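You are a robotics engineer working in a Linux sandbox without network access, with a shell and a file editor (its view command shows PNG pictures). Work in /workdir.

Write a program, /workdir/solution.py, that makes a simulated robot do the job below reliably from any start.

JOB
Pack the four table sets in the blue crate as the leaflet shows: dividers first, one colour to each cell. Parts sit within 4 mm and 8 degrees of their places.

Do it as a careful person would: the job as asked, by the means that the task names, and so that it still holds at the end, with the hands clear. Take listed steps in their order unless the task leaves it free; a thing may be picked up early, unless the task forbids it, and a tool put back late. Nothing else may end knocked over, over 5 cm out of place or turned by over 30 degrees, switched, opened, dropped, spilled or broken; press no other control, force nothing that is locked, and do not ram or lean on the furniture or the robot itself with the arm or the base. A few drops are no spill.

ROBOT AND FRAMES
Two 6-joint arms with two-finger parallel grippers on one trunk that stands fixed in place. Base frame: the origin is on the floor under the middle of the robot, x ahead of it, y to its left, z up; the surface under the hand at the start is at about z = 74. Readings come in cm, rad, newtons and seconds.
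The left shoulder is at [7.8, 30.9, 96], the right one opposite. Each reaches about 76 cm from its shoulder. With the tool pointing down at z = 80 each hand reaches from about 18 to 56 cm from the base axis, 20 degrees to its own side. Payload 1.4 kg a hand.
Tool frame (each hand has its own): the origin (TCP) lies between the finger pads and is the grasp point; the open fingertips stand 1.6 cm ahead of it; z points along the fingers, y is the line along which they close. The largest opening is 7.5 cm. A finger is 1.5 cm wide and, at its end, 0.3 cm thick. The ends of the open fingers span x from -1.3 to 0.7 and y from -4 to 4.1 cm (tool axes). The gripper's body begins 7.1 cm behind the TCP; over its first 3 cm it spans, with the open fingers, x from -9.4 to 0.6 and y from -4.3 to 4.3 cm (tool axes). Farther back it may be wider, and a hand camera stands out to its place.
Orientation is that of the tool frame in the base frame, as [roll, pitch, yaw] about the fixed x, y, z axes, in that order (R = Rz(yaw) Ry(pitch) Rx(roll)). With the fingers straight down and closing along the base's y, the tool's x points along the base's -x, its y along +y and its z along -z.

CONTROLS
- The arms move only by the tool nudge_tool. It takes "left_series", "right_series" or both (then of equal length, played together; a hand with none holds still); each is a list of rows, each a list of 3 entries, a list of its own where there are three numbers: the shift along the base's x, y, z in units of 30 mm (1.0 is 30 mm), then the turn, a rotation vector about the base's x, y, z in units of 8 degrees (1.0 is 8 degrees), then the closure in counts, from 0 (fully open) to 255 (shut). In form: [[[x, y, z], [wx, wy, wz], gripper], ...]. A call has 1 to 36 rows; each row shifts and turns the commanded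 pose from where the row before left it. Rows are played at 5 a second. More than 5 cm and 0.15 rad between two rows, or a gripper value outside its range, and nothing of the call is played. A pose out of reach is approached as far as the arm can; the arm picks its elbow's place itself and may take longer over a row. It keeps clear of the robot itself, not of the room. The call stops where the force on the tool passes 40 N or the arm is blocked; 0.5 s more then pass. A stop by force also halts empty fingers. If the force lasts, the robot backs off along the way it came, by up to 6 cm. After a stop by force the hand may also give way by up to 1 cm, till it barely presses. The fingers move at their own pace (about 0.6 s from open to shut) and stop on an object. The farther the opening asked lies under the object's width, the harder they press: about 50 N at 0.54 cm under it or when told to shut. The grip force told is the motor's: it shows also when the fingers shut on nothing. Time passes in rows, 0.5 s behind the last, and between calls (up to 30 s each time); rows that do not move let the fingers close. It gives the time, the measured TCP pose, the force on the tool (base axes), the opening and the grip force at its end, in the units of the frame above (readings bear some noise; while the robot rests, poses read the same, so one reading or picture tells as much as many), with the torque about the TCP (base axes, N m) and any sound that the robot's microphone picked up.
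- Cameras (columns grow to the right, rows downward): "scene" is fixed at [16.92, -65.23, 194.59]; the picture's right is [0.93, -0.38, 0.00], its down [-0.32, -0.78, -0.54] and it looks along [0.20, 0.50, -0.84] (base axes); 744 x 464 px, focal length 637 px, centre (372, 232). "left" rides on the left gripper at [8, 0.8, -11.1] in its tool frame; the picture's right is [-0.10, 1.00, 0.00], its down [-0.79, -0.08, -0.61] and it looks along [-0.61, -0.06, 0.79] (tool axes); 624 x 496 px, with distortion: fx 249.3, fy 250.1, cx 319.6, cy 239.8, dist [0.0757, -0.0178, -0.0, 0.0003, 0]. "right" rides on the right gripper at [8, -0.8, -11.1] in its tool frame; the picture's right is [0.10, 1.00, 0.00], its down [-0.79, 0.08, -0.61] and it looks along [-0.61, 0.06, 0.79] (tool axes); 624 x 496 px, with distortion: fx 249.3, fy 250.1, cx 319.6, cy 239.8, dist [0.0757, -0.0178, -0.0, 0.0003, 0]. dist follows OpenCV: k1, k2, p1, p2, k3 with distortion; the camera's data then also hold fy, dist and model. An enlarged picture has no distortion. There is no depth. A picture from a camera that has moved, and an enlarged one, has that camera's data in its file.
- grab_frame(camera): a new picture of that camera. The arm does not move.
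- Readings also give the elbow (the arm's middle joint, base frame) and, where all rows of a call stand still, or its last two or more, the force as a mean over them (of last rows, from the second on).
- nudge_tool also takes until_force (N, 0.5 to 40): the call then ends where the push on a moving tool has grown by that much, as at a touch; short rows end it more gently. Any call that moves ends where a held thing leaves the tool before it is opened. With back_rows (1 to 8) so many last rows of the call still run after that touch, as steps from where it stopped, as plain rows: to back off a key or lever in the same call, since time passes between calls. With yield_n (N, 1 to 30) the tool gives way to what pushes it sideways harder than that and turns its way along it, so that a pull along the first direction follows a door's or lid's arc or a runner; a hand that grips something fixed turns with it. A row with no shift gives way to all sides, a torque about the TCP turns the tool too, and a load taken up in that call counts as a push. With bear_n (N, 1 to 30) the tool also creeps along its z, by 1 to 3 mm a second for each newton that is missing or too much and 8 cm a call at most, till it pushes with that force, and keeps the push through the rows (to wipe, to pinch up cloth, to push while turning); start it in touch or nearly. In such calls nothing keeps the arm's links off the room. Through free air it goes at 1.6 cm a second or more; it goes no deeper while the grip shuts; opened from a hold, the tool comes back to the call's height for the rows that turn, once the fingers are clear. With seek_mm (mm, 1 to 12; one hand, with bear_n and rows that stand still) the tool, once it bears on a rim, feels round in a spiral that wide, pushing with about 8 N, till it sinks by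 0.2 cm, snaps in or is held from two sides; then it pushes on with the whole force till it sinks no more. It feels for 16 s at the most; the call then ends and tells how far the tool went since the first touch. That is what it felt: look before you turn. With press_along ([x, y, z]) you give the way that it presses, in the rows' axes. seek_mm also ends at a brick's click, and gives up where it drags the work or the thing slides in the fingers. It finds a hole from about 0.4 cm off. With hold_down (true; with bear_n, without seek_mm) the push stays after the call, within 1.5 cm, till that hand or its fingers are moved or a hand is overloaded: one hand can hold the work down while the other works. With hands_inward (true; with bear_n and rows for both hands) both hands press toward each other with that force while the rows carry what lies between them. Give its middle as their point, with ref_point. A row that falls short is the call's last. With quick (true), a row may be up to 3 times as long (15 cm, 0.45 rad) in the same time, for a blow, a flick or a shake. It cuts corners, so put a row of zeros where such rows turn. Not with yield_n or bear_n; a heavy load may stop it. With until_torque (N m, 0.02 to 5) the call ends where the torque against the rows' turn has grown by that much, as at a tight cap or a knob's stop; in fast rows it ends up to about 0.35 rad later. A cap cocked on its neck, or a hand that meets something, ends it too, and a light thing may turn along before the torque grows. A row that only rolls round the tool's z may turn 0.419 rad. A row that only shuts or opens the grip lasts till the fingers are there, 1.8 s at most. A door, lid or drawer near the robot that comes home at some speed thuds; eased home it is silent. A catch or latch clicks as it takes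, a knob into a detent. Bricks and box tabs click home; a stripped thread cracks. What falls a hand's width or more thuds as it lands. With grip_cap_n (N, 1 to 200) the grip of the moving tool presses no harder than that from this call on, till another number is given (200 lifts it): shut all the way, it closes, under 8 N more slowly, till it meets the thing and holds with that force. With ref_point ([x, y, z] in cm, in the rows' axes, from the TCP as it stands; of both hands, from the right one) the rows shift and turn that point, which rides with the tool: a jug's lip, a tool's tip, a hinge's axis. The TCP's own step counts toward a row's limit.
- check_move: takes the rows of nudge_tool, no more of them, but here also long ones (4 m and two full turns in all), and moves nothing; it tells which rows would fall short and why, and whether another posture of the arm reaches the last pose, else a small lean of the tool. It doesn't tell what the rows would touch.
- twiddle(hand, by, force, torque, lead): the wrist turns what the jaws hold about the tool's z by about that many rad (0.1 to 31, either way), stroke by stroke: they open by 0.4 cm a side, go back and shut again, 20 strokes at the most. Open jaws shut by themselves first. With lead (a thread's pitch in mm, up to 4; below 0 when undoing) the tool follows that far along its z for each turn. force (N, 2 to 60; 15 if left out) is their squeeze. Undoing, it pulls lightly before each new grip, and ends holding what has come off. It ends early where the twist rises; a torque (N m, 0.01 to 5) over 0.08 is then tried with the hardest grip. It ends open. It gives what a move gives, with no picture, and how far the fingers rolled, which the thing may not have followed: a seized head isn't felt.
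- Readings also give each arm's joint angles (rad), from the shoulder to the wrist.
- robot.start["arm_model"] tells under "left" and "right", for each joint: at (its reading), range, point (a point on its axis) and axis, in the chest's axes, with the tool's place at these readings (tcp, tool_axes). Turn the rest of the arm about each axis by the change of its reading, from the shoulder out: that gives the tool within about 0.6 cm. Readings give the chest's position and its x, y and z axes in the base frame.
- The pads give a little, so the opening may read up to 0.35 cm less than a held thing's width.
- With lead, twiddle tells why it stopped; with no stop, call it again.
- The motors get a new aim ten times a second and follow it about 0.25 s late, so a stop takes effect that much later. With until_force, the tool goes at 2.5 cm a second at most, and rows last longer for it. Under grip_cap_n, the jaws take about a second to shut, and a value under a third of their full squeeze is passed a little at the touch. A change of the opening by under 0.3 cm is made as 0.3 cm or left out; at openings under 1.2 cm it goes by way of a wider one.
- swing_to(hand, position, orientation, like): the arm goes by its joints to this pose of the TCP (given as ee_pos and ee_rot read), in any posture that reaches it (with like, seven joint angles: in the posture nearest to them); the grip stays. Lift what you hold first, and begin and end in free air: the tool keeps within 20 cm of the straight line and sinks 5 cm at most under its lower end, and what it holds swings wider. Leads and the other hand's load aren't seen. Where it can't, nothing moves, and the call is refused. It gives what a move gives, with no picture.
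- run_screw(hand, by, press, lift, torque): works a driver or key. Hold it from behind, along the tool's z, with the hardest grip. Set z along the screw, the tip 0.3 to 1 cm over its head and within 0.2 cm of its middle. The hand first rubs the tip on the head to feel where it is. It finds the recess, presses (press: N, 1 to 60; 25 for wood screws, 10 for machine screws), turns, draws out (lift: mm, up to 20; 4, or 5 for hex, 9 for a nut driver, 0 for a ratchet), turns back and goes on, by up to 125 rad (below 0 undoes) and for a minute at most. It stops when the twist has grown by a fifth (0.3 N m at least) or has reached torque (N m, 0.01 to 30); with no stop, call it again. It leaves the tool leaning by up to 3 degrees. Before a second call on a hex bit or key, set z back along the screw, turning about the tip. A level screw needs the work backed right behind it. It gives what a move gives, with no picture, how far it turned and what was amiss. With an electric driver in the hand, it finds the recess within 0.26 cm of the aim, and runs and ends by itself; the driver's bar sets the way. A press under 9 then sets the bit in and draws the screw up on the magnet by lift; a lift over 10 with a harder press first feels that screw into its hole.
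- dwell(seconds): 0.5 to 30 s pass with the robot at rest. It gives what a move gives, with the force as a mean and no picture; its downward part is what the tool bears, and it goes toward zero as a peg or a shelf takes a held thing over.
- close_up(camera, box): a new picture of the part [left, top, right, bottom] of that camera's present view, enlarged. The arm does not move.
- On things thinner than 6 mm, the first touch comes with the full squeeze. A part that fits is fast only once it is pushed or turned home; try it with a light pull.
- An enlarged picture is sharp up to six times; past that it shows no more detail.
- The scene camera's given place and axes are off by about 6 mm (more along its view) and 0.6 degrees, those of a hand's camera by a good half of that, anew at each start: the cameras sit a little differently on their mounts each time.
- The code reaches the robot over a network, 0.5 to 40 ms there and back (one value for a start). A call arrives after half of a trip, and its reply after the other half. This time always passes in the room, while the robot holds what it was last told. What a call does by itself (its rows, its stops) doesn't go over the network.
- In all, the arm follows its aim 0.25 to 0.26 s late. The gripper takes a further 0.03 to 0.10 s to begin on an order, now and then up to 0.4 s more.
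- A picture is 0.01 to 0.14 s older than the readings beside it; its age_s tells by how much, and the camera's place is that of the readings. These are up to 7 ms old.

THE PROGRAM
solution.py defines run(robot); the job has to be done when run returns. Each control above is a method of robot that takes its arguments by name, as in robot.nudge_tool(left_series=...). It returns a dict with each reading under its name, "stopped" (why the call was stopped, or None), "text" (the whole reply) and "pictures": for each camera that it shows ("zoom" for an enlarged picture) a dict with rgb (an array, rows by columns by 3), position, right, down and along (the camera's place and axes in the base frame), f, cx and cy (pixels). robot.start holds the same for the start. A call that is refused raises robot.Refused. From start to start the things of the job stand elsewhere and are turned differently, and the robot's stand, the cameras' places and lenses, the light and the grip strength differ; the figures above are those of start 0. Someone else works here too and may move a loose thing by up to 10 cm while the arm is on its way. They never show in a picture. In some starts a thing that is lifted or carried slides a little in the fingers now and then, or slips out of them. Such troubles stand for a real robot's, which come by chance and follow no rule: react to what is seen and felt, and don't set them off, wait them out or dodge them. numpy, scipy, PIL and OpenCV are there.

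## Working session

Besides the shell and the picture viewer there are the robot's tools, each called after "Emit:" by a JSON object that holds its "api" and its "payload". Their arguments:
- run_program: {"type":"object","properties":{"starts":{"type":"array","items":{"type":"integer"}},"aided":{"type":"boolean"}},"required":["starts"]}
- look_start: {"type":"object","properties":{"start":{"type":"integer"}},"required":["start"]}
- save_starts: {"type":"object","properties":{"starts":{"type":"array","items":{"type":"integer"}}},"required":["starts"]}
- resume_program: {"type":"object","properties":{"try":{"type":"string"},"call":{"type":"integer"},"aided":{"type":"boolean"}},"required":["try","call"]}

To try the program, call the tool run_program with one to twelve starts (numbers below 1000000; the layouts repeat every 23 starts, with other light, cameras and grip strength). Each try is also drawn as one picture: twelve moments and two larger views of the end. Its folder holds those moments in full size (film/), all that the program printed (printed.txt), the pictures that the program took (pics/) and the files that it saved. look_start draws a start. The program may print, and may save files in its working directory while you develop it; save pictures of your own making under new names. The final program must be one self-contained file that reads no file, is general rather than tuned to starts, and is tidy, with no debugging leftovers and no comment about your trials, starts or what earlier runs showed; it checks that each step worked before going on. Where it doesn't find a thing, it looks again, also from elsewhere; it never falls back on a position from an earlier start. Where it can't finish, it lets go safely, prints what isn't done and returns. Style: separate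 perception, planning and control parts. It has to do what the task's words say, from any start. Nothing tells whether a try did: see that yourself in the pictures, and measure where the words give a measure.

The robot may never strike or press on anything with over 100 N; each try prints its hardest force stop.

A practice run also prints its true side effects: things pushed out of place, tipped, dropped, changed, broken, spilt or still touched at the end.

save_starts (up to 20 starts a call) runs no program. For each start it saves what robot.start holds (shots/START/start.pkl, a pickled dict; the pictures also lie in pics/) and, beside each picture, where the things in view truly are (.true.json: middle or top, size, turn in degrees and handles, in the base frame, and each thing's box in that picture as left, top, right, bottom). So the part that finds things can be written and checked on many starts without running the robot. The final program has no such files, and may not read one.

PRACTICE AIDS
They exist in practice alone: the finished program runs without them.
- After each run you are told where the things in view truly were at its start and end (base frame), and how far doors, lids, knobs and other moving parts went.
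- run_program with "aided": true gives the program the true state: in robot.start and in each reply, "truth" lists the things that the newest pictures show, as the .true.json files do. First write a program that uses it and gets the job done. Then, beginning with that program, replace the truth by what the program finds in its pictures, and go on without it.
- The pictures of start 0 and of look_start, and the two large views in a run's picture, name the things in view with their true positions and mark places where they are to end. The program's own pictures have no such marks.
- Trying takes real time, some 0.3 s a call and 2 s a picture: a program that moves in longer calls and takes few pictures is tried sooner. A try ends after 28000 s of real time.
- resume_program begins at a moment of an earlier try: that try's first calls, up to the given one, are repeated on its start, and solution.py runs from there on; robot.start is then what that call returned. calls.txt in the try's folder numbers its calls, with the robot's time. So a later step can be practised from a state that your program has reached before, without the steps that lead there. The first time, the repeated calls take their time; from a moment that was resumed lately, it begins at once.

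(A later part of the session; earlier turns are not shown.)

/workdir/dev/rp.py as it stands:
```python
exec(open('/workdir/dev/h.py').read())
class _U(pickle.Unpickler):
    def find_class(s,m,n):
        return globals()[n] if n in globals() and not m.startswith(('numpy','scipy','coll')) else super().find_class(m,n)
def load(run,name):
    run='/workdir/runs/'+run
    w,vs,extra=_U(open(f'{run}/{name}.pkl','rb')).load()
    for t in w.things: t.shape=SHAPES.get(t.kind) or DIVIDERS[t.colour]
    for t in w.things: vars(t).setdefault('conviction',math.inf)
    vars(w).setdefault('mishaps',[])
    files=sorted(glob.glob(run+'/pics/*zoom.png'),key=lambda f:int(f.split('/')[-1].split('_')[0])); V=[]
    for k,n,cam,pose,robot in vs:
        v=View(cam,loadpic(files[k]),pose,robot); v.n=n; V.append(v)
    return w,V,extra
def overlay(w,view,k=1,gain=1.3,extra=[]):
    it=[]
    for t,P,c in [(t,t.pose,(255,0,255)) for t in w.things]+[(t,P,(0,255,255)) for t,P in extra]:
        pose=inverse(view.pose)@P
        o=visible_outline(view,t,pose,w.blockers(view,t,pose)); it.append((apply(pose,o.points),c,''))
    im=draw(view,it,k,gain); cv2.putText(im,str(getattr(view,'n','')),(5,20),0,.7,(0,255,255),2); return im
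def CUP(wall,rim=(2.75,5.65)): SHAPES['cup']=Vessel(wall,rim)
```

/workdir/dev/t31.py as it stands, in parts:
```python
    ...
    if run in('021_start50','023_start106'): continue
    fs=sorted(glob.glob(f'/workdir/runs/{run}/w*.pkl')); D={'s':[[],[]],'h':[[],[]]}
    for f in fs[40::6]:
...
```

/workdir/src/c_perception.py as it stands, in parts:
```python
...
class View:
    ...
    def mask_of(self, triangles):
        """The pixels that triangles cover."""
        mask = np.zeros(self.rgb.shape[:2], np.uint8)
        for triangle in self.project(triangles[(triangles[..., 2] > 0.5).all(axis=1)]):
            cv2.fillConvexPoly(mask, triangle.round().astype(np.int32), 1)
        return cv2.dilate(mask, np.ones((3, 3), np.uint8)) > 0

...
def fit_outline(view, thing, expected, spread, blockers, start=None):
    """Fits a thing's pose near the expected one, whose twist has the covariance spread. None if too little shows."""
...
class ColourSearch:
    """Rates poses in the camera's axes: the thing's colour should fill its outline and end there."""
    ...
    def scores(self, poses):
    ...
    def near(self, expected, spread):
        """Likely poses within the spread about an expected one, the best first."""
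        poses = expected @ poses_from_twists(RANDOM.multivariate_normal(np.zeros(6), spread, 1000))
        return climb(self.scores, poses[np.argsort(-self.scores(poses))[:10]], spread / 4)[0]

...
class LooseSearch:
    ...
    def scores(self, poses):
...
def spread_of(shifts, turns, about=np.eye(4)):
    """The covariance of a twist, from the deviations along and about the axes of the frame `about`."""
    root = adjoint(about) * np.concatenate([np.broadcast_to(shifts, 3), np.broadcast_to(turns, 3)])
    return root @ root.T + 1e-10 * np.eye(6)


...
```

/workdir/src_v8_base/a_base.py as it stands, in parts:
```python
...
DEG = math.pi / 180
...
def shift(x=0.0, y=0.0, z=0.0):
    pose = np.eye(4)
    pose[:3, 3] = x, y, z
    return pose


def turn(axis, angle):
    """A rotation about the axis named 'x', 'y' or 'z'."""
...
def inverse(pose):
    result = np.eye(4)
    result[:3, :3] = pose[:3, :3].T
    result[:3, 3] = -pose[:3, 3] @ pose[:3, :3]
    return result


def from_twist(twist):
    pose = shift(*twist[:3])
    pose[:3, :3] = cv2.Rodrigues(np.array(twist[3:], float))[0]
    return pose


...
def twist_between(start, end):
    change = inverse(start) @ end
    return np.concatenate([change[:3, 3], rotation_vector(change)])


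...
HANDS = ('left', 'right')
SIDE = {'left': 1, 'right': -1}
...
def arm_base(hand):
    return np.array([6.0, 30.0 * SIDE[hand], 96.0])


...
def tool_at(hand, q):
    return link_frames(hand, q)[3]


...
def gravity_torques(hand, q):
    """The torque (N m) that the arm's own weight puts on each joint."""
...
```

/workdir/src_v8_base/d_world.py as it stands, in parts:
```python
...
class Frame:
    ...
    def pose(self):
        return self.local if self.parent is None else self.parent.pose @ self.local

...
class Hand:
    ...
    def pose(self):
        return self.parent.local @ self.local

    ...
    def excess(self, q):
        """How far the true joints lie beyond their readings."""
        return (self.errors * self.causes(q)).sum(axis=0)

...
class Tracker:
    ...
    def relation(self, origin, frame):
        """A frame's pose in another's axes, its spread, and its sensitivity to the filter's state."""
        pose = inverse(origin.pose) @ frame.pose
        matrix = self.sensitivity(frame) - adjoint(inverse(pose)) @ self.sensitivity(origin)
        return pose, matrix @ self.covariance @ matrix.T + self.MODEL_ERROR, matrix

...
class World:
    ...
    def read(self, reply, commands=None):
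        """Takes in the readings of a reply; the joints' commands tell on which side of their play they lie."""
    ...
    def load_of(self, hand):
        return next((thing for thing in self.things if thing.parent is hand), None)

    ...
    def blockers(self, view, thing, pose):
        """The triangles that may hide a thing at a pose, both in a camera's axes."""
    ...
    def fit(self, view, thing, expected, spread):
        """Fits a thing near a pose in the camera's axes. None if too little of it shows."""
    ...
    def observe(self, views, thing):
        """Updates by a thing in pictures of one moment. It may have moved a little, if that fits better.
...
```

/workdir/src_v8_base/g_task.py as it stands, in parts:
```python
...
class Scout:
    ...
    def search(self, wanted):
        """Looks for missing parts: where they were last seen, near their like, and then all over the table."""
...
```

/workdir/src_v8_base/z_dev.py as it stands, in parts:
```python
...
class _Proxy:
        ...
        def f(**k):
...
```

View /workdir/dev/a.png

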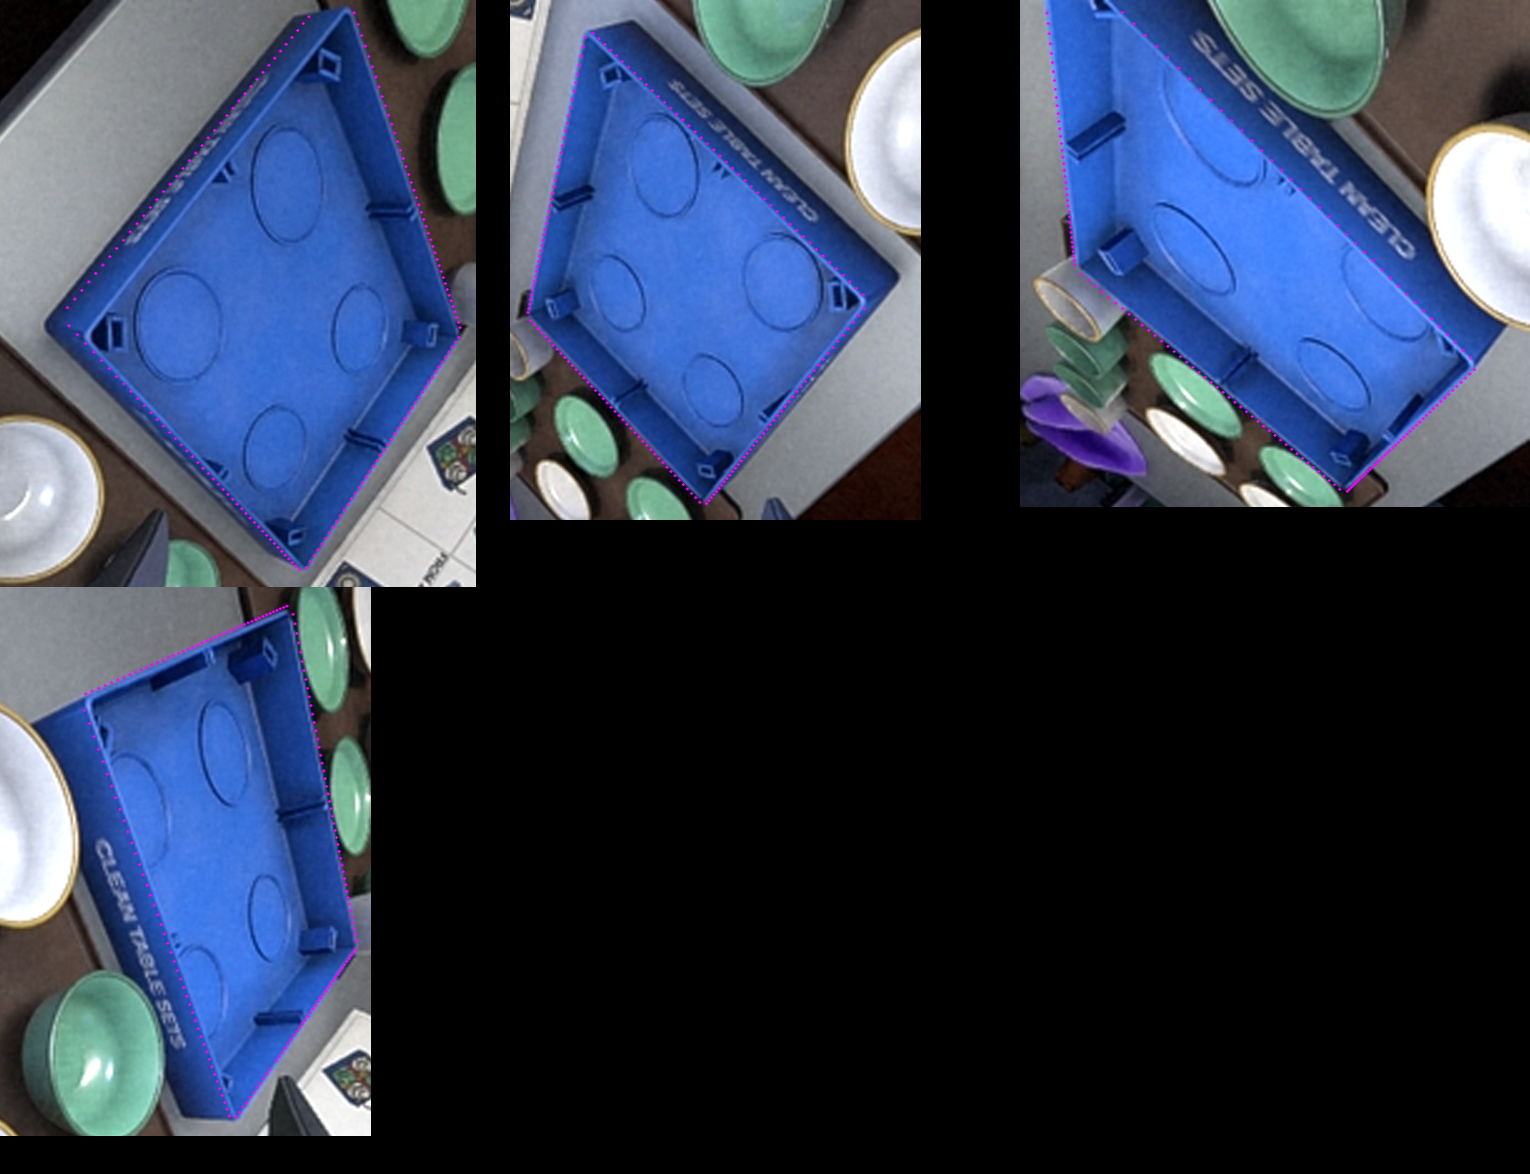

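```bash
cd /workdir && cat > dev/t32.py <<'E'
# all local optima of the crate fit in one view
exec(open('/workdir/dev/rp.py').read())
ims=[]
for n in sys.argv[2:]:
    w,V,_=load(sys.argv[1],'w%03d'%int(n)); v=V[0]; e,S,_=w.tracker.relation(w.cameras[v.camera],w.crate)
    b=w.blockers(v,w.crate,e); search=ColourSearch(v,w.crate,e[2,3],v.mask_of(v.robot))
    for st in [None]+list(search.near(e,S)):
        s=fit_outline(v,w.crate,e,S,b,st)
        if s: print(n,'q %.2f n %d sur %.0f col %.2f'%(s.quality,s.count,s.surprise,search.scores(s.pose[None])[0]),(twist_between(e,s.pose)*[1,1,1,57,57,57]).round(1),inverse(s.pose)[:3,3].round(1))
E
python3 dev/t32.py 025_start149 29 62
```

```text
29 q 0.96 n 169 sur 12 col 0.82 [-0.3 -4.  -2.5 -4.   1.8 -1. ] [-27.2 -23.7  38.5]
29 q 0.82 n 176 sur 12 col 0.72 [ 1.7 -2.6 -4.4 -3.2  1.5 -0.1] [-29.4 -24.2  40.8]
29 q 0.82 n 176 sur 12 col 0.72 [ 1.7 -2.6 -4.4 -3.2  1.5 -0.1] [-29.4 -24.2  40.8]
29 q 0.82 n 176 sur 12 col 0.72 [ 1.7 -2.6 -4.4 -3.2  1.5 -0.1] [-29.4 -24.2  40.8]
29 q 0.99 n 175 sur 31 col 0.87 [ 0.9 -3.5 -3.4 -2.8  3.8  0. ] [-30.2 -22.8  38.8]
29 q 0.96 n 169 sur 12 col 0.82 [-0.3 -4.  -2.5 -4.   1.8 -1. ] [-27.2 -23.7  38.5]
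29 q 0.93 n 176 sur 23 col 0.83 [ 1.1 -3.6 -3.7 -3.5  3.1 -0.3] [-29.8 -23.4  39.2]
29 q 0.99 n 175 sur 31 col 0.87 [ 0.9 -3.5 -3.4 -2.8  3.8  0. ] [-30.2 -22.8  38.8]
29 q 0.93 n 176 sur 23 col 0.83 [ 1.1 -3.6 -3.7 -3.5  3.1 -0.3] [-29.8 -23.4  39.2]
29 q 0.95 n 170 sur 5 col 0.81 [ 0.1 -3.8 -3.1 -3.9  0.9 -0.9] [-26.9 -23.8  39.6]
29 q 0.93 n 176 sur 23 col 0.83 [ 1.1 -3.6 -3.7 -3.5  3.1 -0.3] [-29.8 -23.4  39.2]
62 q 0.98 n 176 sur 36 col 0.94 [ 0.6  0.  -0.9 -0.3  4.2  1. ] [-12.4 -43.8  28.2]
62 q 0.58 n 175 sur 13 col 0.90 [ 0.9  0.5 -2.2  0.5 -3.9  1.3] [ -8.7 -43.9  31.5]
62 q 0.98 n 176 sur 36 col 0.94 [ 0.6  0.  -0.9 -0.3  4.2  1. ] [-12.3 -43.9  28.2]
62 q 0.61 n 175 sur 10 col 0.92 [ 0.8  0.3 -1.8  0.9 -0.9  1.3] [-10.2 -43.4  31. ]
62 q 0.97 n 176 sur 36 col 0.94 [ 0.6  0.  -0.9 -0.3  4.2  1. ] [-12.4 -43.8  28.2]
62 q 0.98 n 176 sur 36 col 0.94 [ 0.6  0.  -0.9 -0.2  4.2  1. ] [-12.4 -43.8  28.2]
62 q 0.97 n 176 sur 36 col 0.94 [ 0.6  0.  -0.9 -0.3  4.1  1. ] [-12.3 -43.9  28.2]
62 q 0.58 n 175 sur 8 col 0.90 [ 0.8 -0.1 -2.   0.4 -2.1  1.3] [ -9.6 -43.4  31. ]
62 q 0.98 n 176 sur 35 col 0.94 [ 0.6  0.  -0.9 -0.3  4.1  1. ] [-12.3 -43.9  28.2]
62 q 0.98 n 176 sur 36 col 0.94 [ 0.6  0.  -0.9 -0.3  4.2  1. ] [-12.3 -43.8  28.2]
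62 q 0.97 n 176 sur 35 col 0.94 [ 0.6  0.1 -0.9 -0.3  4.1  1. ] [-12.3 -43.9  28.2]
```

```bash
cd /workdir && cat > dev/t33.py <<'E'
exec(open('/workdir/dev/rp.py').read())
run=sys.argv[1]
ws=sorted(glob.glob(f'/workdir/runs/{run}/w*.pkl'),key=lambda f:int(f.split('/w')[-1][:-4]))
w0,_,_=load(run,ws[0].split('/')[-1][:-4])
for n in sys.argv[2:]:
    w,V,_=load(run,'w%03d'%int(n) if n!='-1' else ws[-1].split('/')[-1][:-4])
    p=w.crate.pose; print(n,[v.camera for v in V],'crate',p[:3,3].round(1),round(math.atan2(p[1,0],p[0,0])/DEG,1),'sd',(np.sqrt(np.diag(w.tracker.covariance)[w.tracker.blocks[w.crate]])*[1,1,1,57,57,57]).round(1)[[0,1,5]])
    for k,h in w.hands.items(): print('   ',k,(h.errors[0]*57).round(1),'base',(twist_between(shift(*arm_base(k)),h.parent.local@shift(*arm_base(k)))*[1,1,1,57,57,57]).round(1),'cam',(twist_between(w.blank[2][list(w.blank[1]).index(w.cameras[k])],w.cameras[k].local)*[1,1,1,57,57,57]).round(1),'q',h.reading.round(2))
    print('    scene',(twist_between(w.blank[2][list(w.blank[1]).index(w.cameras['scene'])],w.cameras['scene'].local)*[1,1,1,57,57,57]).round(1))
E
python3 dev/t33.py 025_start149 29 62 -1; grep -i -m2 "crate" runs/025_start149/*.txt | cut -c1-300 | head -5; head -60 runs/025_start149/log.txt | grep -v move | cut -c1-150
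```

```text
29 ['right'] crate [47.6 27.9 74. ] 1.3 sd [0.2 0.4 0.5]
    left [-1.1 -0.5  0.7  5.   0.  -0.6] base [ 0.1 -0.1 -0.1 -0.2  0.   0. ] cam [-0.1  0.1 -0.1  0.1 -0.   0.1] q [-1.05 -0.25  1.95  0.95  1.57 -0.  ]
    right [ 0.  0.  0.  0. -0. -0.] base [0. 0. 0. 0. 0. 0.] cam [ 0.4  0.1 -0.6 -0.   0.3  0.1] q [0.75 0.04 1.86 0.49 1.34 1.53]
    scene [-1.2 -0.1 -0.5  0.6 -0.4 -0.8]
62 ['right'] crate [47.8 27.2 74. ] 0.2 sd [0.4 0.5 0.5]
    left [-0.7 -2.   3.2  2.  -0.7 -1.6] base [ 0.   0.  -0.1 -0.7  0.1  0. ] cam [-0.1  0.1 -0.1  0.3  0.  -0.2] q [-1.05 -0.25  1.95  0.95  1.57  0.  ]
    right [ 0.  0.  0.  0.  0. -0.] base [0. 0. 0. 0. 0. 0.] cam [ 0.5  0.1 -0.6 -0.1  0.3  0.2] q [0.16 0.82 1.3  1.   0.57 0.62]
    scene [-0.2  0.2 -1.1  0.5 -0.5  0. ]
-1 ['scene', 'left', 'right'] crate [48.4 28.4 74. ] 2.4 sd [0.1 0.1 0.2]
    left [-2.5  0.4  1.   4.1 -0.5 -0.8] base [ 0.9 -0.3 -0.5 -0.3 -1.2 -0. ] cam [-0.2  0.  -0.1 -0.1  0.  -0.2] q [-0.36 -0.01  1.61  0.91  1.16  1.3 ]
    right [ 2.2  1.   0.2 -5.3 -0.7  1.7] base [-1.1 -0.5  0.1 -0.5 -1.3  0. ] cam [ 0.4  0.1 -0.6  0.1  0.6  0.3] q [0.37 0.85 0.89 0.7  0.71 1.58]
    scene [ 2.  -1.1  0.8  0.5 -1.7 -1.5]
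runs/025_start149/log.txt:  35   68.6 SETBACK the right camera does not show the crate where it should be
runs/025_start149/log.txt:  68  128.9 SETBACK the right camera does not show the crate where it should be
runs/025_start149/printed.txt:Setback: the right camera does not show the crate where it should be.
runs/025_start149/printed.txt:Setback: the right camera does not show the crate where it should be.
  10   17.5 look None  l:121/135
  12   20.4 look None  l:115/130
  15   30.3 look None  l:108/108
  16   30.3 look None  s:171/173
  19   33.3 look None  l:66/69
  21   40.9 look None  l:113/117
  23   44.2 look None  l:51/51
  25   48.0 look None  l:77/82
  26   48.0 look None  s:72/75
  29   58.8 look None  r:161/169
  31   65.7 look None  r:169/176
  33   68.6 look None  r:140/164
  34   68.6 look None  s:141/149
  35   68.6 SETBACK the right camera does not show the crate where it should be
  43   82.5 look None  l:130/146
  45   85.0 look None  l:131/138
  47   90.0 look None  l:129/138
  48   90.0 look None  s:161/170
  51   94.6 look None  l:72/75
  54  103.6 look None  l:0/0
  56  106.8 look None  l:0/0
  58  109.8 look None  l:0/0
  59  109.8 look None  s:77/77
  62  119.5 look None  r:149/175
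  64  124.8 look None  r:148/176
  66  128.9 look None  r:145/176
  67  128.9 look None  s:149/152
  68  128.9 SETBACK the right camera does not show the crate where it should be
  76  144.2 look None  l:112/122
  78  147.9 look None  l:104/122
  80  150.5 look None  l:133/140
```

Emit:
{"api": "save_starts", "payload": {"starts": [149]}}

```text
shots/149: start.pkl, pics/000_scene.true.json, pics/000_right.true.json, pics/000_left.true.json
```

```bash
cd /workdir && ls runs/025_start149 | grep -v -E "^(ov|w|d|ck)[0-9]"; python3 - <<'E'
import json,glob
for f in glob.glob('/workdir/shots/149/pics/*scene*.true.json'):
    T=json.load(open(f)); T=T.get('things') if isinstance(T,dict) else T
    print([x for x in T if 'crate' in x['name']])
E
```

```text
calls.txt
events.pkl
film
film.png
log.txt
pics
printed.txt
solution.py
[{'name': 'blue crate', 'centre': [49.5, 27.0, 76.3], 'size': [26.2, 26.2, 4.6], 'yaw': -90.0, 'tilt': 0, 'foot_top_z': [74.0, 78.6], 'box': [249, 134, 412, 261]}]
```

```bash
cd /workdir && cat > dev/t34.py <<'E'
exec(open('/workdir/dev/rp.py').read())
import json
for run in sorted(glob.glob('/workdir/runs/02[0-9]*')):
    run=run.split('/')[-1]; st=int(run.split('start')[1])
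    ws=sorted(glob.glob(f'/workdir/runs/{run}/w*.pkl'),key=lambda f:int(f.split('/w')[-1][:-4]))
    if len(ws)<60: continue
    w,V,_=load(run,ws[-1].split('/')[-1][:-4])
    T=json.load(open(f'/workdir/shots/{st%23}/pics/000_scene.true.json')); T=T.get('things') if isinstance(T,dict) else T
    x=[x for x in T if x['name']=='blue crate'][0]; true=shift(*x['centre'][:2],74)@turn('z',(x['yaw']+90)*DEG)
    G=true@inverse(w.crate.pose)
    for k,h in w.hands.items():
        B=G@h.parent.local; b=shift(*arm_base(k))
        out=''
        for q in (np.array([0,0.2,1.7,1.25,1.57,0]),np.array([0.4,0.7,1.3,1.0,1.57,0])):
            out+=' tcp %s'%((B@tool_at(k,q+h.excess(q))-tool_at(k,q))[:3,3]).round(1)
        print(run[:3],st,k[0],'off',(h.errors[0]*57).round(1),'base',(twist_between(b,B@b)*[1,1,1,57,57,57]).round(1),out)
E
python3 dev/t34.py
```

```text
021 54 l off [0.5 0.7 0.5 1.9 0.6 0.6] base [ 0.9 -0.  -0.3  0.1 -1.3  0.2]  tcp [-0.2 -0.1  0. ] tcp [-0.2  0.4 -0.3]
021 54 r off [ 0.2  0.8  0.5  3.5  0.2 -2.4] base [ 1.6 -0.1 -0.4 -0.2 -1.2  0.2]  tcp [-0.  -0.1  0.1] tcp [-0.  -0.9 -0.3]
022 56 l off [ 0.2  0.4 -0.3  0.6  0.9  3.7] base [-0.   0.2 -0.4  0.1 -0.9 -0.3]  tcp [-0.1 -0.1  0.1] tcp [-0.3 -0.2 -0.2]
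022 56 r off [ 0.6  0.7 -0.5 -0.2  0.9  0.6] base [-0.4  0.  -0.2  0.  -0.9 -0.3]  tcp [-0.1  0.   0.1] tcp [-0.1  0.2 -0. ]
022 66 l off [ 0.9  0.6  0.  -3.5  0.4  1.6] base [-1.6  0.2 -0.2 -0.2 -1.2  0.5]  tcp [-0.2  0.  -0.1] tcp [-0.3 -0.6  0.2]
022 66 r off [ 0.1  1.4 -0.2  3.   1.3 -1.4] base [ 1.2  0.3 -0.3 -0.1 -1.4  0.5]  tcp [-0.   0.   0.2] tcp [ 0.1 -0.5 -0.1]
022 73 l off [ 0.7  1.   0.4 -0.6  1.4  3.5] base [-0.3  0.3 -0.1 -0.  -1.4  0.3]  tcp [-0.3  0.2 -0.2] tcp [-0.3  0.2 -0.3]
022 73 r off [ 0.1  1.1  0.4 -0.1  2.6  4.1] base [ 0.   0.2  0.   0.2 -1.4  0.3]  tcp [ 0.  -0.   0.1] tcp [ 0. -0.  0.]
022 83 l off [ 0.1 -0.   0.6  4.4  1.8 -0.4] base [ 2.1 -0.6 -0.8 -0.4 -1.2  0.2]  tcp [ 0.  -0.2 -0. ] tcp [ 0.3  0.6 -0.1]
022 83 r off [ 0.2 -0.  -0.1  4.8  1.1 -0.4] base [ 1.9 -0.3 -0.4 -0.3 -1.7  0.2]  tcp [-0.3 -0.3  0.9] tcp [-0.1 -1.2  0.8]
023 106 l off [ 1.1  0.4  0.2  4.5  2.  -0.8] base [ 1.   0.7 -0.5  0.5 -1.4 -0.8]  tcp [-0.7  0.4  0.1] tcp [-0.9  0.9 -0.3]
023 106 r off [-2.1  0.5  1.2  3.7 -0.4 -0.7] base [-0.2  1.8 -0.6  0.3 -1.2 -0.8]  tcp [-2.4  0.5 -0.4] tcp [-1.5 -1.  -0.7]
023 47 l off [-0.9  0.4 -0.   2.9 -1.4 -1. ] base [ 1.1  0.1 -0.3 -0.1 -0.7 -0.5]  tcp [-0.1 -0.1  0.1] tcp [-0.   0.5 -0.2]
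023 47 r off [ 0.9  0.5  0.2  1.1  1.9 -4.2] base [ 0.6  0.4  0.  -0.1 -0.7 -0.5]  tcp [-0.  -0.2  0.2] tcp [ 0.2 -0.5  0. ]
023 62 l off [-0.3  0.6  0.3 -3.2 -0.9 -2. ] base [-1.4  0.3 -0.  -0.1 -1.2 -0.6]  tcp [-0.2  0.  -0.1] tcp [-0.3 -0.4  0.1]
023 62 r off [ 0.2  0.9  0.3 -2.7 -0.5 -0.2] base [-1.4  0.1  0.2 -0.2 -1.3 -0.6]  tcp [-0.3  0.   0.1] tcp [-0.3  0.2  0.1]
023 96 l off [ 0.3  1.   0.  -0.5  1.7  3.5] base [-0.2  0.2 -0.1 -0.  -1.4 -0.3]  tcp [-0.   0.  -0.1] tcp [-0.1 -0.1 -0.1]
023 96 r off [ 0.9  1.2 -0.2 -0.2  2.   4.2] base [-0.3 -0.1 -0.   0.1 -1.4 -0.3]  tcp [-0.1 -0.1  0.1] tcp [-0.1 -0.  -0.1]
024 106 l off [-0.2  0.2  0.2  4.6  2.2 -0.9] base [ 1.8 -0.4 -0.6 -0.1 -1.  -0.1]  tcp [-0.2  0.1  0.1] tcp [ 0.   0.9 -0.2]
024 106 r off [-0.2  1.1 -0.2  4.9 -0.3 -0.5] base [ 1.6 -0.2 -0.5 -0.  -1.5 -0.1]  tcp [-0.1 -0.2  0.3] tcp [-0. -1. -0.]
024 123 l off [0.6 0.4 0.4 2.  0.9 0.6] base [ 0.9  0.  -0.2  0.1 -1.1  0.4]  tcp [-0.1  0.   0.1] tcp [-0.1  0.5 -0.1]
024 123 r off [-0.4  0.6  0.6  3.2  0.2 -2.7] base [ 1.5  0.  -0.3 -0.2 -1.   0.4]  tcp [-0.1  0.   0.1] tcp [-0.1 -0.6 -0.3]
025 145 l off [0.2 0.5 0.5 0.9 0.9 2. ] base [ 0.5  0.1 -0.1 -0.2 -1.  -0.2]  tcp [-0.   0.1 -0. ] tcp [-0.1  0.3 -0.1]
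025 145 r off [ 0.2  0.7  0.4  1.3  0.4 -1.5] base [ 0.7  0.3  0.  -0.1 -1.1 -0.2]  tcp [-0.2  0.   0.1] tcp [-0.  -0.4 -0.1]
025 149 l off [-2.5  0.4  1.   4.1 -0.5 -0.8] base [ 2.1  0.2 -0.5 -0.4 -1.2 -2.4]  tcp [-0.2  0.1 -0. ] tcp [-0.1  1.  -0.1]
025 149 r off [ 2.2  1.   0.2 -5.3 -0.7  1.7] base [-2.5  0.1  0.1 -0.6 -1.3 -2.4]  tcp [-0.3  0.2  0.1] tcp [-0.5  0.7  0.2]
025 156 l off [-0.9 -0.1  0.5  3.2  1.9  3.9] base [ 1.6  0.4 -0.2 -0.4 -0.4 -1.8]  tcp [0.  0.1 0.2] tcp [-0.2  0.4  0. ]
025 156 r off [ 2.4  0.6 -0.  -4.5  1.5  2.3] base [-2.  -0.   0.2 -0.1 -0.8 -1.8]  tcp [-0.   0.1  0.1] tcp [-0.4  0.9  0.2]
025 159 l off [ 0.2  0.5 -0.2  0.6 -0.4  1.5] base [ 0.2  0.2 -0.2 -0.2 -1.   0.2]  tcp [-0.1  0.1  0.2] tcp [-0.   0.3  0.2]
025 159 r off [-0.5  0.4  0.2  1.5 -0.8 -1.3] base [ 0.5 -0.  -0.  -0.4 -1.3  0.2]  tcp [-0.2 -0.1  0.2] tcp [ 0.  -0.7 -0. ]
```

```bash
cd /workdir && cat > dev/t35.py <<'E'
# collect crate sightings of the hand cameras
exec(open('/workdir/dev/rp.py').read())
for run in sys.argv[1:]:
    ws=sorted(glob.glob(f'/workdir/runs/{run}/w*.pkl'),key=lambda f:int(f.split('/w')[-1][:-4])); D=[]
    for f in ws:
        n=int(f.split('/w')[-1][:-4])
        if run.endswith('149') and n<70: continue
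        w,V,_=load(run,f.split('/')[-1][:-4]); w.observe(V,w.crate)
        for v in V:
            if v.camera=='scene': continue
            v.pose=w.cameras[v.camera].pose; h=w.hands[v.camera]
            s=w.fit(v,w.crate,inverse(v.pose)@w.crate.pose,spread_of(.15,.01))
            if s and s.quality>.75 and s.count>50:
                D.append(dict(n=n,hand=v.camera,q=h.reading,play=h.play,pose=s.pose,info=s.information,pull=s.pull,crate=w.crate.pose,cam=w.cameras[v.camera].local,cam0=w.blank[2][list(w.blank[1]).index(w.cameras[v.camera])],load=str(w.load_of(h)),z=h.pose[2,3]))
    pickle.dump(D,open(f'/workdir/dev/sight_{run}.pkl','wb')); print(run,len(D))
E
(python3 dev/t35.py 025_start149 025_start145 022_start83 & python3 dev/t35.py 025_start156 025_start159 023_start96; wait)
```

```text
025_start156 118
025_start159 137
025_start149 139
025_start145 124Traceback (most recent call last):
  File "/workdir/dev/t35.py", line 14, in <module>
    D.append(dict(n=n,hand=v.camera,q=h.reading,play=h.play,pose=s.pose,info=s.information,pull=s.pull,crate=w.crate.pose,cam=w.cameras[v.camera].local,cam0=w.blank[2][list(w.blank[1]).index(w.cameras[v.camera])],load=str(w.load_of(h)),z=h.pose[2,3]))
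                                                                                                                                                             ^^^^^^^
AttributeError: 'World' object has no attribute 'blank'
Traceback (most recent call last):
  File "/workdir/dev/t35.py", line 14, in <module>
    D.append(dict(n=n,hand=v.camera,q=h.reading,play=h.play,pose=s.pose,info=s.information,pull=s.pull,crate=w.crate.pose,cam=w.cameras[v.camera].local,cam0=w.blank[2][list(w.blank[1]).index(w.cameras[v.camera])],load=str(w.load_of(h)),z=h.pose[2,3]))
                                                                                                                                                             ^^^^^^^
AttributeError: 'World' object has no attribute 'blank'
```

```bash
cd /workdir && cat > dev/t36.py <<'E'
exec(open('/workdir/dev/rp.py').read())
import json
from scipy.optimize import least_squares
Q0=np.array((0,0.5,1.5,1,1.57,0)); G0=np.array((0,9,5,0,0,0))
MODELS={'A wide base':dict(off=[.05]*6,gear=[.005]*6,sag=[1e-6,.002,.004,.012,.012,1e-6],play=[.002]*6,base=[2,2,2,.008,.008,.001],tool=[1e-4]*6,cam=[1e-4]*6),
 'B tool rot':dict(off=[.015]*6,gear=[.005]*6,sag=[1e-6,.002,.004,.012,.012,1e-6],play=[.002]*6,base=[.2,.2,.2,.008,.008,.001],tool=[.2]*3+[.06]*3,cam=[1e-4]*6),
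 'C both':dict(off=[.05]*6,gear=[.005]*6,sag=[1e-6,.002,.004,.012,.012,1e-6],play=[.002]*6,base=[2,2,2,.008,.008,.001],tool=[.2]*3+[.06]*3,cam=[1e-4]*6)}
def fit(D,true,M,k):
    sd=np.concatenate([M[x] for x in ('off','gear','sag','play','base','tool','cam')]); cam=D[-1]['cam']
    pre=[]
    for d in D:
        W=np.linalg.solve(np.eye(6)+d['info']@spread_of(.04,.002),d['info']); ev,U=np.linalg.eigh((W+W.T)/2); L=U*np.sqrt(np.maximum(ev,0))
        pre.append((L.T,np.array([np.ones(6),d['q']-Q0,gravity_torques(k,d['q'])-G0,d['play']])))
    b=shift(*arm_base(k))
    def res(z):
        x=(z*sd).reshape(-1,6); B=b@from_twist(x[4])@inverse(b); T=from_twist(x[5])@cam@from_twist(x[6]); r=[z]
        for d,(L,c) in zip(D,pre):
            e=L@twist_between(inverse(B@tool_at(k,d['q']+(x[:4]*c).sum(0))@T)@true,d['pose']); r.append(e)
        return np.concatenate(r)
    z=least_squares(res,np.zeros(len(sd)),method='lm').x; r=res(z)[len(sd):].reshape(-1,6)
    return (z*sd).reshape(-1,6),(r**2).sum(1),z@z
if __name__=='__main__':
  for run in sys.argv[1:]:
    st=int(run.split('start')[1]); T=json.load(open(f'/workdir/shots/{st%23}/pics/000_scene.true.json')); T=T.get('things') if isinstance(T,dict) else T
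    x=[x for x in T if x['name']=='blue crate'][0]; true=shift(*x['centre'][:2],74)@turn('z',(x['yaw']+90)*DEG)
    DD=pickle.load(open(f'/workdir/dev/sight_{run}.pkl','rb'))
    for k in HANDS:
        D=[d for d in DD if d['hand']==k]
        for name,M in MODELS.items():
            x,r,p=fit(D,true,M,k); S=[1,1,1,57,57,57]
            print(st,k[0],len(D),name[:1],'chi %.1f med %.1f prior %.0f'%(r.mean(),np.median(r),p),'off',(x[0]*57).round(1),'base',(x[4]*S).round(1),'tool',(x[5]*S).round(1))
E
(python3 dev/t36.py 025_start149 025_start145 > /tmp/a.txt & python3 dev/t36.py 025_start156 025_start159 > /tmp/b.txt; wait; cat /tmp/a.txt /tmp/b.txt)
```

```text
149 l 84 A chi 21.4 med 18.0 prior 38 off [-0.1  0.2  1.1  4.3 -0.2 -1.1] base [ 2.1  0.  -0.7 -0.5 -1.2  0. ] tool [ 0. -0.  0.  0. -0.  0.]
149 l 84 B chi 21.2 med 17.3 prior 175 off [-0.1  0.4  0.9  4.3 -0.2 -0.1] base [ 2.1  0.  -0.6 -0.5 -1.3  0. ] tool [ 0.   0.1  0.1  0.1 -0.   1. ]
149 l 84 C chi 21.1 med 17.2 prior 35 off [-0.1  0.3  1.   4.4 -0.2 -0.6] base [ 2.1  0.  -0.6 -0.5 -1.3  0. ] tool [ 0.   0.   0.1  0.1 -0.   0.5]
149 r 55 A chi 8.1 med 4.8 prior 40 off [-0.2  1.5  0.3 -5.6 -0.7  1.9] base [-2.4 -0.1  0.2 -0.4 -1.8 -0. ] tool [-0. -0.  0.  0. -0.  0.]
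149 r 55 B chi 7.7 med 4.9 prior 195 off [-0.1  1.1  0.2 -5.3 -0.7  0.3] base [-2.2 -0.2  0.1 -0.5 -1.7 -0. ] tool [ 0.   0.2  0.1  0.1 -0.1  1.6]
149 r 55 C chi 7.5 med 4.8 prior 33 off [-0.1  1.4  0.3 -5.6 -0.7  1.4] base [-2.4 -0.2  0.3 -0.5 -1.7 -0. ] tool [ 0.   0.1  0.1  0.1 -0.1  0.5]
145 l 61 A chi 22.7 med 19.4 prior 17 off [ 0.5 -0.2  0.9  0.7  0.8  2.2] base [ 0.6  0.2 -0.5 -0.  -1.  -0. ] tool [-0. -0.  0.  0. -0.  0.]
145 l 61 B chi 22.0 med 21.1 prior 30 off [0.4 0.  0.9 0.7 0.8 0.4] base [ 0.6  0.2 -0.3 -0.1 -1.1 -0. ] tool [-0.  -0.2  0.1  0.  -0.1 -1.7]
145 l 61 C chi 21.9 med 21.0 prior 15 off [ 0.4 -0.1  0.9  0.7  0.8  1.6] base [ 0.6  0.2 -0.4 -0.1 -1.1 -0. ] tool [-0.  -0.1  0.1  0.  -0.1 -0.4]
145 r 63 A chi 13.9 med 5.7 prior 22 off [-0.2  0.9  0.6  1.1  0.5 -1.4] base [ 0.5  0.4 -0.  -0.2 -1.3 -0. ] tool [ 0. -0.  0.  0.  0.  0.]
145 r 63 B chi 13.7 med 5.9 prior 35 off [-0.2  1.1  0.5  1.   0.5 -0.3] base [ 0.5  0.3  0.1 -0.2 -1.4 -0. ] tool [ 0.  -0.1  0.  -0.   0.  -1.1]
145 r 63 C chi 13.7 med 5.9 prior 21 off [-0.2  1.   0.5  1.   0.5 -1.1] base [ 0.5  0.4  0.  -0.2 -1.4 -0. ] tool [ 0.  -0.1 -0.  -0.  -0.  -0.2]
156 l 60 A chi 15.1 med 8.9 prior 56 off [ 0.7 -0.1  0.2  3.8  1.7  3.9] base [ 1.6  0.3 -0.4 -0.1 -0.4 -0. ] tool [ 0.  0.  0. -0.  0. -0.]
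156 l 60 B chi 14.1 med 8.1 prior 127 off [ 0.7  0.1 -0.3  4.1  1.6  0.6] base [ 1.5  0.4 -0.3 -0.2 -0.5 -0. ] tool [ 0.  -0.3  0.3 -0.1 -0.  -3.3]
156 l 60 C chi 14.1 med 8.2 prior 40 off [ 0.7 -0.  -0.3  4.3  1.6  2.6] base [ 1.5  0.4 -0.4 -0.2 -0.5 -0. ] tool [ 0.  -0.1  0.2 -0.1 -0.  -1.2]
156 r 58 A chi 23.6 med 13.4 prior 42 off [ 0.7  0.9 -0.7 -4.1  1.5  2.5] base [-2.1 -0.2  0.1 -0.1 -0.9  0. ] tool [-0.  0. -0. -0. -0. -0.]
156 r 58 B chi 22.7 med 13.9 prior 135 off [ 0.6  0.5 -0.3 -4.2  1.6  0.4] base [-1.9 -0.1  0.  -0.2 -0.7  0. ] tool [ 0.   0.2 -0.2 -0.  -0.2  2.1]
156 r 58 C chi 22.6 med 12.8 prior 16 off [ 0.6  0.7 -0.4 -4.2  1.5  1.7] base [-2.  -0.1  0.1 -0.2 -0.8  0. ] tool [ 0.   0.1 -0.1 -0.  -0.2  0.8]
159 l 74 A chi 19.3 med 15.7 prior 21 off [ 0.   0.4  0.7 -0.1 -0.3  1.7] base [ 0.3  0.2 -0.1 -0.1 -0.9 -0. ] tool [-0.  0. -0. -0. -0. -0.]
159 l 74 B chi 18.8 med 13.9 prior 16 off [ 0.   0.4  0.6 -0.1 -0.3  0.2] base [ 0.3  0.2 -0.1 -0.  -0.9 -0. ] tool [ 0.  -0.1 -0.   0.  -0.1 -1.5]
159 l 74 C chi 18.8 med 13.9 prior 13 off [ 0.   0.4  0.7 -0.1 -0.3  1. ] base [ 0.3  0.2 -0.1 -0.  -0.9 -0. ] tool [ 0.  -0.  -0.   0.  -0.1 -0.8]
159 r 63 A chi 19.6 med 8.6 prior 28 off [-0.4  0.8  0.4  1.3 -1.2 -1.2] base [ 0.6 -0.  -0.1 -0.3 -1.5 -0. ] tool [ 0.  0. -0. -0. -0. -0.]
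159 r 63 B chi 18.0 med 6.7 prior 36 off [-0.4  0.7  0.6  1.2 -1.1 -0.2] base [ 0.7  0.1 -0.1 -0.4 -1.3 -0. ] tool [ 0.1 -0.1 -0.2 -0.  -0.1 -1.1]
159 r 63 C chi 18.0 med 6.6 prior 20 off [-0.4  0.6  0.7  1.2 -1.1 -0.7] base [ 0.7  0.2 -0.1 -0.4 -1.3 -0. ] tool [ 0.1 -0.  -0.2 -0.  -0.1 -0.5]
```

```bash
cd /workdir && sed -i 's/,cam0=w.blank\[2\]\[list(w.blank\[1\]).index(w.cameras\[v.camera\])\]//' dev/t35.py && (python3 dev/t35.py 022_start83 021_start54 022_start56 022_start66 022_start73 & python3 dev/t35.py 023_start96 023_start47 023_start62 024_start106 024_start123; wait) && cat > dev/t37.py <<'E'
import sys; A=sys.argv[1:]; sys.argv=sys.argv[:1]
exec(open('/workdir/dev/t36.py').read())
M=dict(off=[.05]*6,gear=[.007]*6,sag=[1e-6,.003,.005,.012,.012,1e-6],play=[.003]*6,base=[3,3,3,.02,.03,.001],tool=[1e-4]*6,cam=[.03,.03,.03,.003,.003,.003])
for f in sorted(glob.glob('/workdir/dev/sight_*.pkl'))[int(A[0])::2]:
    run=f.split('sight_')[1][:-4]
    st=int(run.split('start')[1]); T=json.load(open(f'/workdir/shots/{st%23}/pics/000_scene.true.json')); T=T.get('things') if isinstance(T,dict) else T
    x=[x for x in T if x['name']=='blue crate'][0]; true=shift(*x['centre'][:2],74)@turn('z',(x['yaw']+90)*DEG)
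    DD=pickle.load(open(f,'rb'))
    for k in HANDS:
        D=[d for d in DD if d['hand']==k]; x,r,p=fit(D,true,M,k); pickle.dump((st,k,x,r,len(D)),open(f'/workdir/dev/fit_{st}_{k}.pkl','wb'))
E
(python3 dev/t37.py 0 & python3 dev/t37.py 1; wait); cat > dev/t38.py <<'E'
import sys; sys.argv=sys.argv[:1]
exec(open('/workdir/dev/t36.py').read())
R=[pickle.load(open(f,'rb')) for f in sorted(glob.glob('/workdir/dev/fit_*.pkl'))]; S=[1,1,1,57.3,57.3,57.3]
for st,k,x,r,n in R: print(st,st%23,k[0],n,'chi %.0f'%np.median(r),(x[0]*57.3).round(1),(x[4]*S).round(1))
R=[r for r in R if np.median(r[3])<30]
X=np.array([r[2] for r in R])
for i,nm in enumerate(('off','gear','sag','play')): print(nm,(X[:,i].mean(0)*1000).round(1),(X[:,i].std(0)*1000).round(1))
print('base',(X[:,4].mean(0)*S).round(2),(X[:,4].std(0)*S).round(2))
def tcp(q):
    out=[]
    for st,k,x,r,n in R:
        b=shift(*arm_base(k)); B=b@from_twist(x[4])@inverse(b); c=np.array([np.ones(6),q-Q0,gravity_torques(k,q)-G0,0*q])
        out.append((B@tool_at(k,q+(x[:4]*c).sum(0))-tool_at(k,q))[:3,3]*(1,SIDE[k],1))
    return np.array(out)
from scipy.optimize import minimize
q=minimize(lambda q:tcp(q).var(0).sum(),[0,.2,1.7,1.25,1.57,0]).x; print(q.round(2),tool_at('left',q)[:3].round(1),tcp(q).mean(0).round(2),tcp(q).std(0).round(2))
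for q in ([0,.2,1.7,1.25,1.57,0],[0,.5,1.5,1,1.57,0],[0,.5,1.5,1.14,1.57,0]): q=np.array(q); print(q,tcp(q).mean(0).round(2),tcp(q).std(0).round(2))
E
python3 dev/t38.py
```

```text
023_start96 132
023_start47 146
023_start62 145
024_start106 179
024_start123 143
022_start83 190
021_start54 159
022_start56 177
022_start66 212
022_start73 195
106 14 l 95 chi 18 [ 0.2 -0.1  0.7  4.3  1.6 -0.6] [ 2.  -0.3 -0.5 -0.  -0.7 -0. ]
106 14 r 84 chi 10 [ 0.2  1.6 -0.7  4.8 -0.2 -0.7] [ 1.6 -0.2 -0.5  0.1 -1.5  0. ]
123 8 l 70 chi 14 [ 0.2  0.6 -0.6  2.8  0.4  0.6] [ 0.8 -0.  -0.5  0.3 -1.1 -0. ]
123 8 r 73 chi 8 [ 0.3  0.6  0.7  3.2 -0.  -2.1] [ 1.6  0.  -0.1 -0.4 -1.   0. ]
145 7 l 61 chi 21 [ 0.4 -0.1  1.   0.7  0.8  2.2] [ 0.6  0.2 -0.4 -0.1 -1.1 -0. ]
145 7 r 63 chi 6 [-0.2  1.1  0.6  1.   0.5 -1.5] [ 0.5  0.4  0.  -0.2 -1.4 -0. ]
149 11 l 84 chi 17 [-0.1  0.3  1.   4.4 -0.2 -1.1] [ 2.1 -0.  -0.7 -0.5 -1.3  0. ]
149 11 r 55 chi 5 [-0.1  1.4  0.5 -5.8 -0.7  2. ] [-2.4 -0.1  0.3 -0.5 -1.8 -0. ]
156 18 l 60 chi 8 [ 0.7 -0.2  0.1  3.9  1.7  4. ] [ 1.6  0.3 -0.4 -0.1 -0.4 -0. ]
156 18 r 58 chi 12 [ 0.7  0.8 -0.6 -4.1  1.5  2.5] [-2.  -0.2  0.1 -0.2 -0.9  0. ]
159 21 l 74 chi 14 [ 0.   0.4  0.7 -0.1 -0.3  1.6] [ 0.3  0.2 -0.  -0.1 -0.9 -0. ]
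159 21 r 63 chi 6 [-0.4  0.7  0.5  1.3 -1.2 -1.1] [ 0.6  0.1 -0.1 -0.4 -1.4 -0. ]
47 1 l 75 chi 18 [-0.4  0.2 -0.1  3.2 -1.3 -0.9] [ 1.1  0.1 -0.6 -0.  -0.8  0. ]
47 1 r 71 chi 5 [ 0.5  0.7  0.4  1.1  1.8 -4.3] [ 0.6  0.5  0.2 -0.1 -0.8  0. ]
54 8 l 81 chi 11 [ 0.1  0.7 -0.3  2.6  0.4  0.8] [ 0.8  0.  -0.4  0.2 -1.1 -0. ]
54 8 r 78 chi 10 [ 0.4  0.9  0.2  3.4  0.  -2.3] [ 1.6 -0.1 -0.2 -0.3 -1.1  0. ]
56 10 l 88 chi 13 [ 0.3  0.1 -0.2  0.7  0.7  3.9] [ 0.   0.2 -0.5  0.2 -0.8 -0. ]
56 10 r 89 chi 3 [ 0.1  0.5 -0.6 -0.1  0.6  0.7] [-0.4  0.  -0.3 -0.2 -0.7  0. ]
62 16 l 69 chi 7 [ 0.   0.6  0.5 -3.5 -0.9 -2.1] [-1.4  0.2 -0.1 -0.2 -1.2 -0. ]
62 16 r 76 chi 6 [-0.4  0.5 -0.6 -1.6 -0.5 -0.1] [-1.3  0.1 -0.4 -0.3 -1.  -0. ]
66 20 l 120 chi 19 [ 0.2 -0.3  0.5 -3.3  0.3  1.8] [-1.3  0.2 -0.3 -0.1 -0.9 -0. ]
66 20 r 92 chi 6 [ 0.5  0.9 -0.1  3.6  1.4 -1.3] [ 1.3  0.3 -0.3 -0.  -1.3  0. ]
73 4 l 98 chi 14 [ 0.5  0.3  0.2 -0.1  1.5  3.5] [-0.1  0.2 -0.4 -0.  -1.2 -0. ]
73 4 r 97 chi 7 [ 0.7  1.   0.6 -0.8  2.   4.2] [-0.2 -0.   0.1  0.2 -1.2  0. ]
83 14 l 101 chi 12 [ 0.1 -0.2  0.2  4.9  1.7 -0.5] [ 1.9 -0.4 -0.7  0.  -0.6 -0. ]
83 14 r 89 chi 15 [ 0.   1.2 -0.   4.1 -0.2 -0.7] [ 1.5 -0.1 -0.2  0.1 -1.1 -0. ]
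96 4 l 68 chi 15 [ 0.5  1.  -0.  -0.2  1.5  3.6] [-0.2  0.2 -0.3 -0.1 -1.5 -0. ]
96 4 r 64 chi 11 [ 0.7  1.5 -0.8  0.2  2.   4.3] [-0.4 -0.1 -0.1 -0.1 -1.4  0. ]
off [ 3.6 10.4  2.1 19.2  9.5 10.1] [ 5.8  8.8  9.1 49.5 17.3 39.9]
gear [ 0.3 -0.4  1.2  1.2  1.  -0.3] [2.  5.6 3.5 3.9 9.7 0.6]
sag [-0.   1.2  0.1  5.3 10.2  0. ] [ 0.   1.1  2.3  4.4 17.   0. ]
play [-2.6 -1.3 -0.4 -0.5 -0.8 -1.2] [0.7 0.6 0.4 0.5 0.7 0.7]
base [ 0.39  0.06 -0.26 -0.1  -1.07  0.  ] [1.22 0.2  0.25 0.19 0.31 0.  ]Traceback (most recent call last):
  File "/workdir/dev/t38.py", line 16, in <module>
    q=minimize(lambda q:tcp(q).var(0).sum(),[0,.2,1.7,1.25,1.57,0]).x; print(q.round(2),tool_at('left',q)[:3].round(1),tcp(q).mean(0).round(2),tcp(q).std(0).round(2))
      ~~~~~~~~^^^^^^^^^^^^^^^^^^^^^^^^^^^^^^^^^^^^^^^^^^^^^^^^^^^^^
    res = _minimize_bfgs(fun, x0, args, jac, callback, **options)
    sf = _prepare_scalar_function(fun, x0, jac, args=args, epsilon=eps,
                                  finite_diff_rel_step=finite_diff_rel_step,
                                  workers=workers)
    sf = ScalarFunction(fun, x0, args, grad, hess,
                        finite_diff_rel_step, bounds, epsilon=epsilon,
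                        workers=workers)
    self._update_fun()
    ~~~~~~~~~~~~~~~~^^
    fx = self._wrapped_fun(self.x)
    fx = self.f(np.copy(x), *self.args)
  File "/workdir/dev/t38.py", line 16, in <lambda>
    q=minimize(lambda q:tcp(q).var(0).sum(),[0,.2,1.7,1.25,1.57,0]).x; print(q.round(2),tool_at('left',q)[:3].round(1),tcp(q).mean(0).round(2),tcp(q).std(0).round(2))
                        ~~~^^^
  File "/workdir/dev/t38.py", line 12, in tcp
    b=shift(*arm_base(k)); B=b@from_twist(x[4])@inverse(b); c=np.array([np.ones(6),q-Q0,gravity_torques(k,q)-G0,0*q])
                                                                                        ~~~~~~~~~~~~~~~^^^^^
  File "/workdir/src/a_base.py", line 158, in gravity_torques
    pivots = [upper[:3, 3], fore[:3, 3], wrist[:3, 3], apply(wrist, WRIST_LINK * X)]
                                                       ~~~~~^^^^^^^^^^^^^^^^^^^^^^^
  File "/workdir/src/a_base.py", line 78, in apply
    return np.asarray(points) @ pose[:3, :3].T + pose[:3, 3]
           ~~~~~~~~~~~~~~~~~~~^~~~~~~~~~~~~~~~
ValueError: matmul: Input operand 1 has a mismatch in its core dimension 0, with gufunc signature (n?,k),(k,m?)->(n?,m?) (size 3 is different from 6)
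```

```bash
cd /workdir && sed -i 's/^X=/XX=/; s/(X\[/(XX[/g; /^for st,k,x,r,n in R: print/d' dev/t38.py && python3 dev/t38.py
```

```text
off [ 3.6 10.4  2.1 19.2  9.5 10.1] [ 5.8  8.8  9.1 49.5 17.3 39.9]
gear [ 0.3 -0.4  1.2  1.2  1.  -0.3] [2.  5.6 3.5 3.9 9.7 0.6]
sag [-0.   1.2  0.1  5.3 10.2  0. ] [ 0.   1.1  2.3  4.4 17.   0. ]
play [-2.6 -1.3 -0.4 -0.5 -0.8 -1.2] [0.7 0.6 0.4 0.5 0.7 0.7]
base [ 0.39  0.06 -0.26 -0.1  -1.07  0.  ] [1.22 0.2  0.25 0.19 0.31 0.  ]
[-0.01  0.47  1.67  0.98  1.41 -0.09] [[-1.   0.1  0.  40.2]
 [ 0.1  1.  -0.2 27.9]
 [-0.  -0.2 -1.  87.6]] [-0.08  0.03  0.09] [0.06 0.06 0.08]
[0.   0.2  1.7  1.25 1.57 0.  ] [-0.13  0.03  0.13] [0.08 0.08 0.11]
[0.   0.5  1.5  1.   1.57 0.  ] [-0.12 -0.    0.06] [0.08 0.07 0.14]
[0.   0.5  1.5  1.14 1.57 0.  ] [-0.08  0.01  0.12] [0.07 0.07 0.1 ]
```

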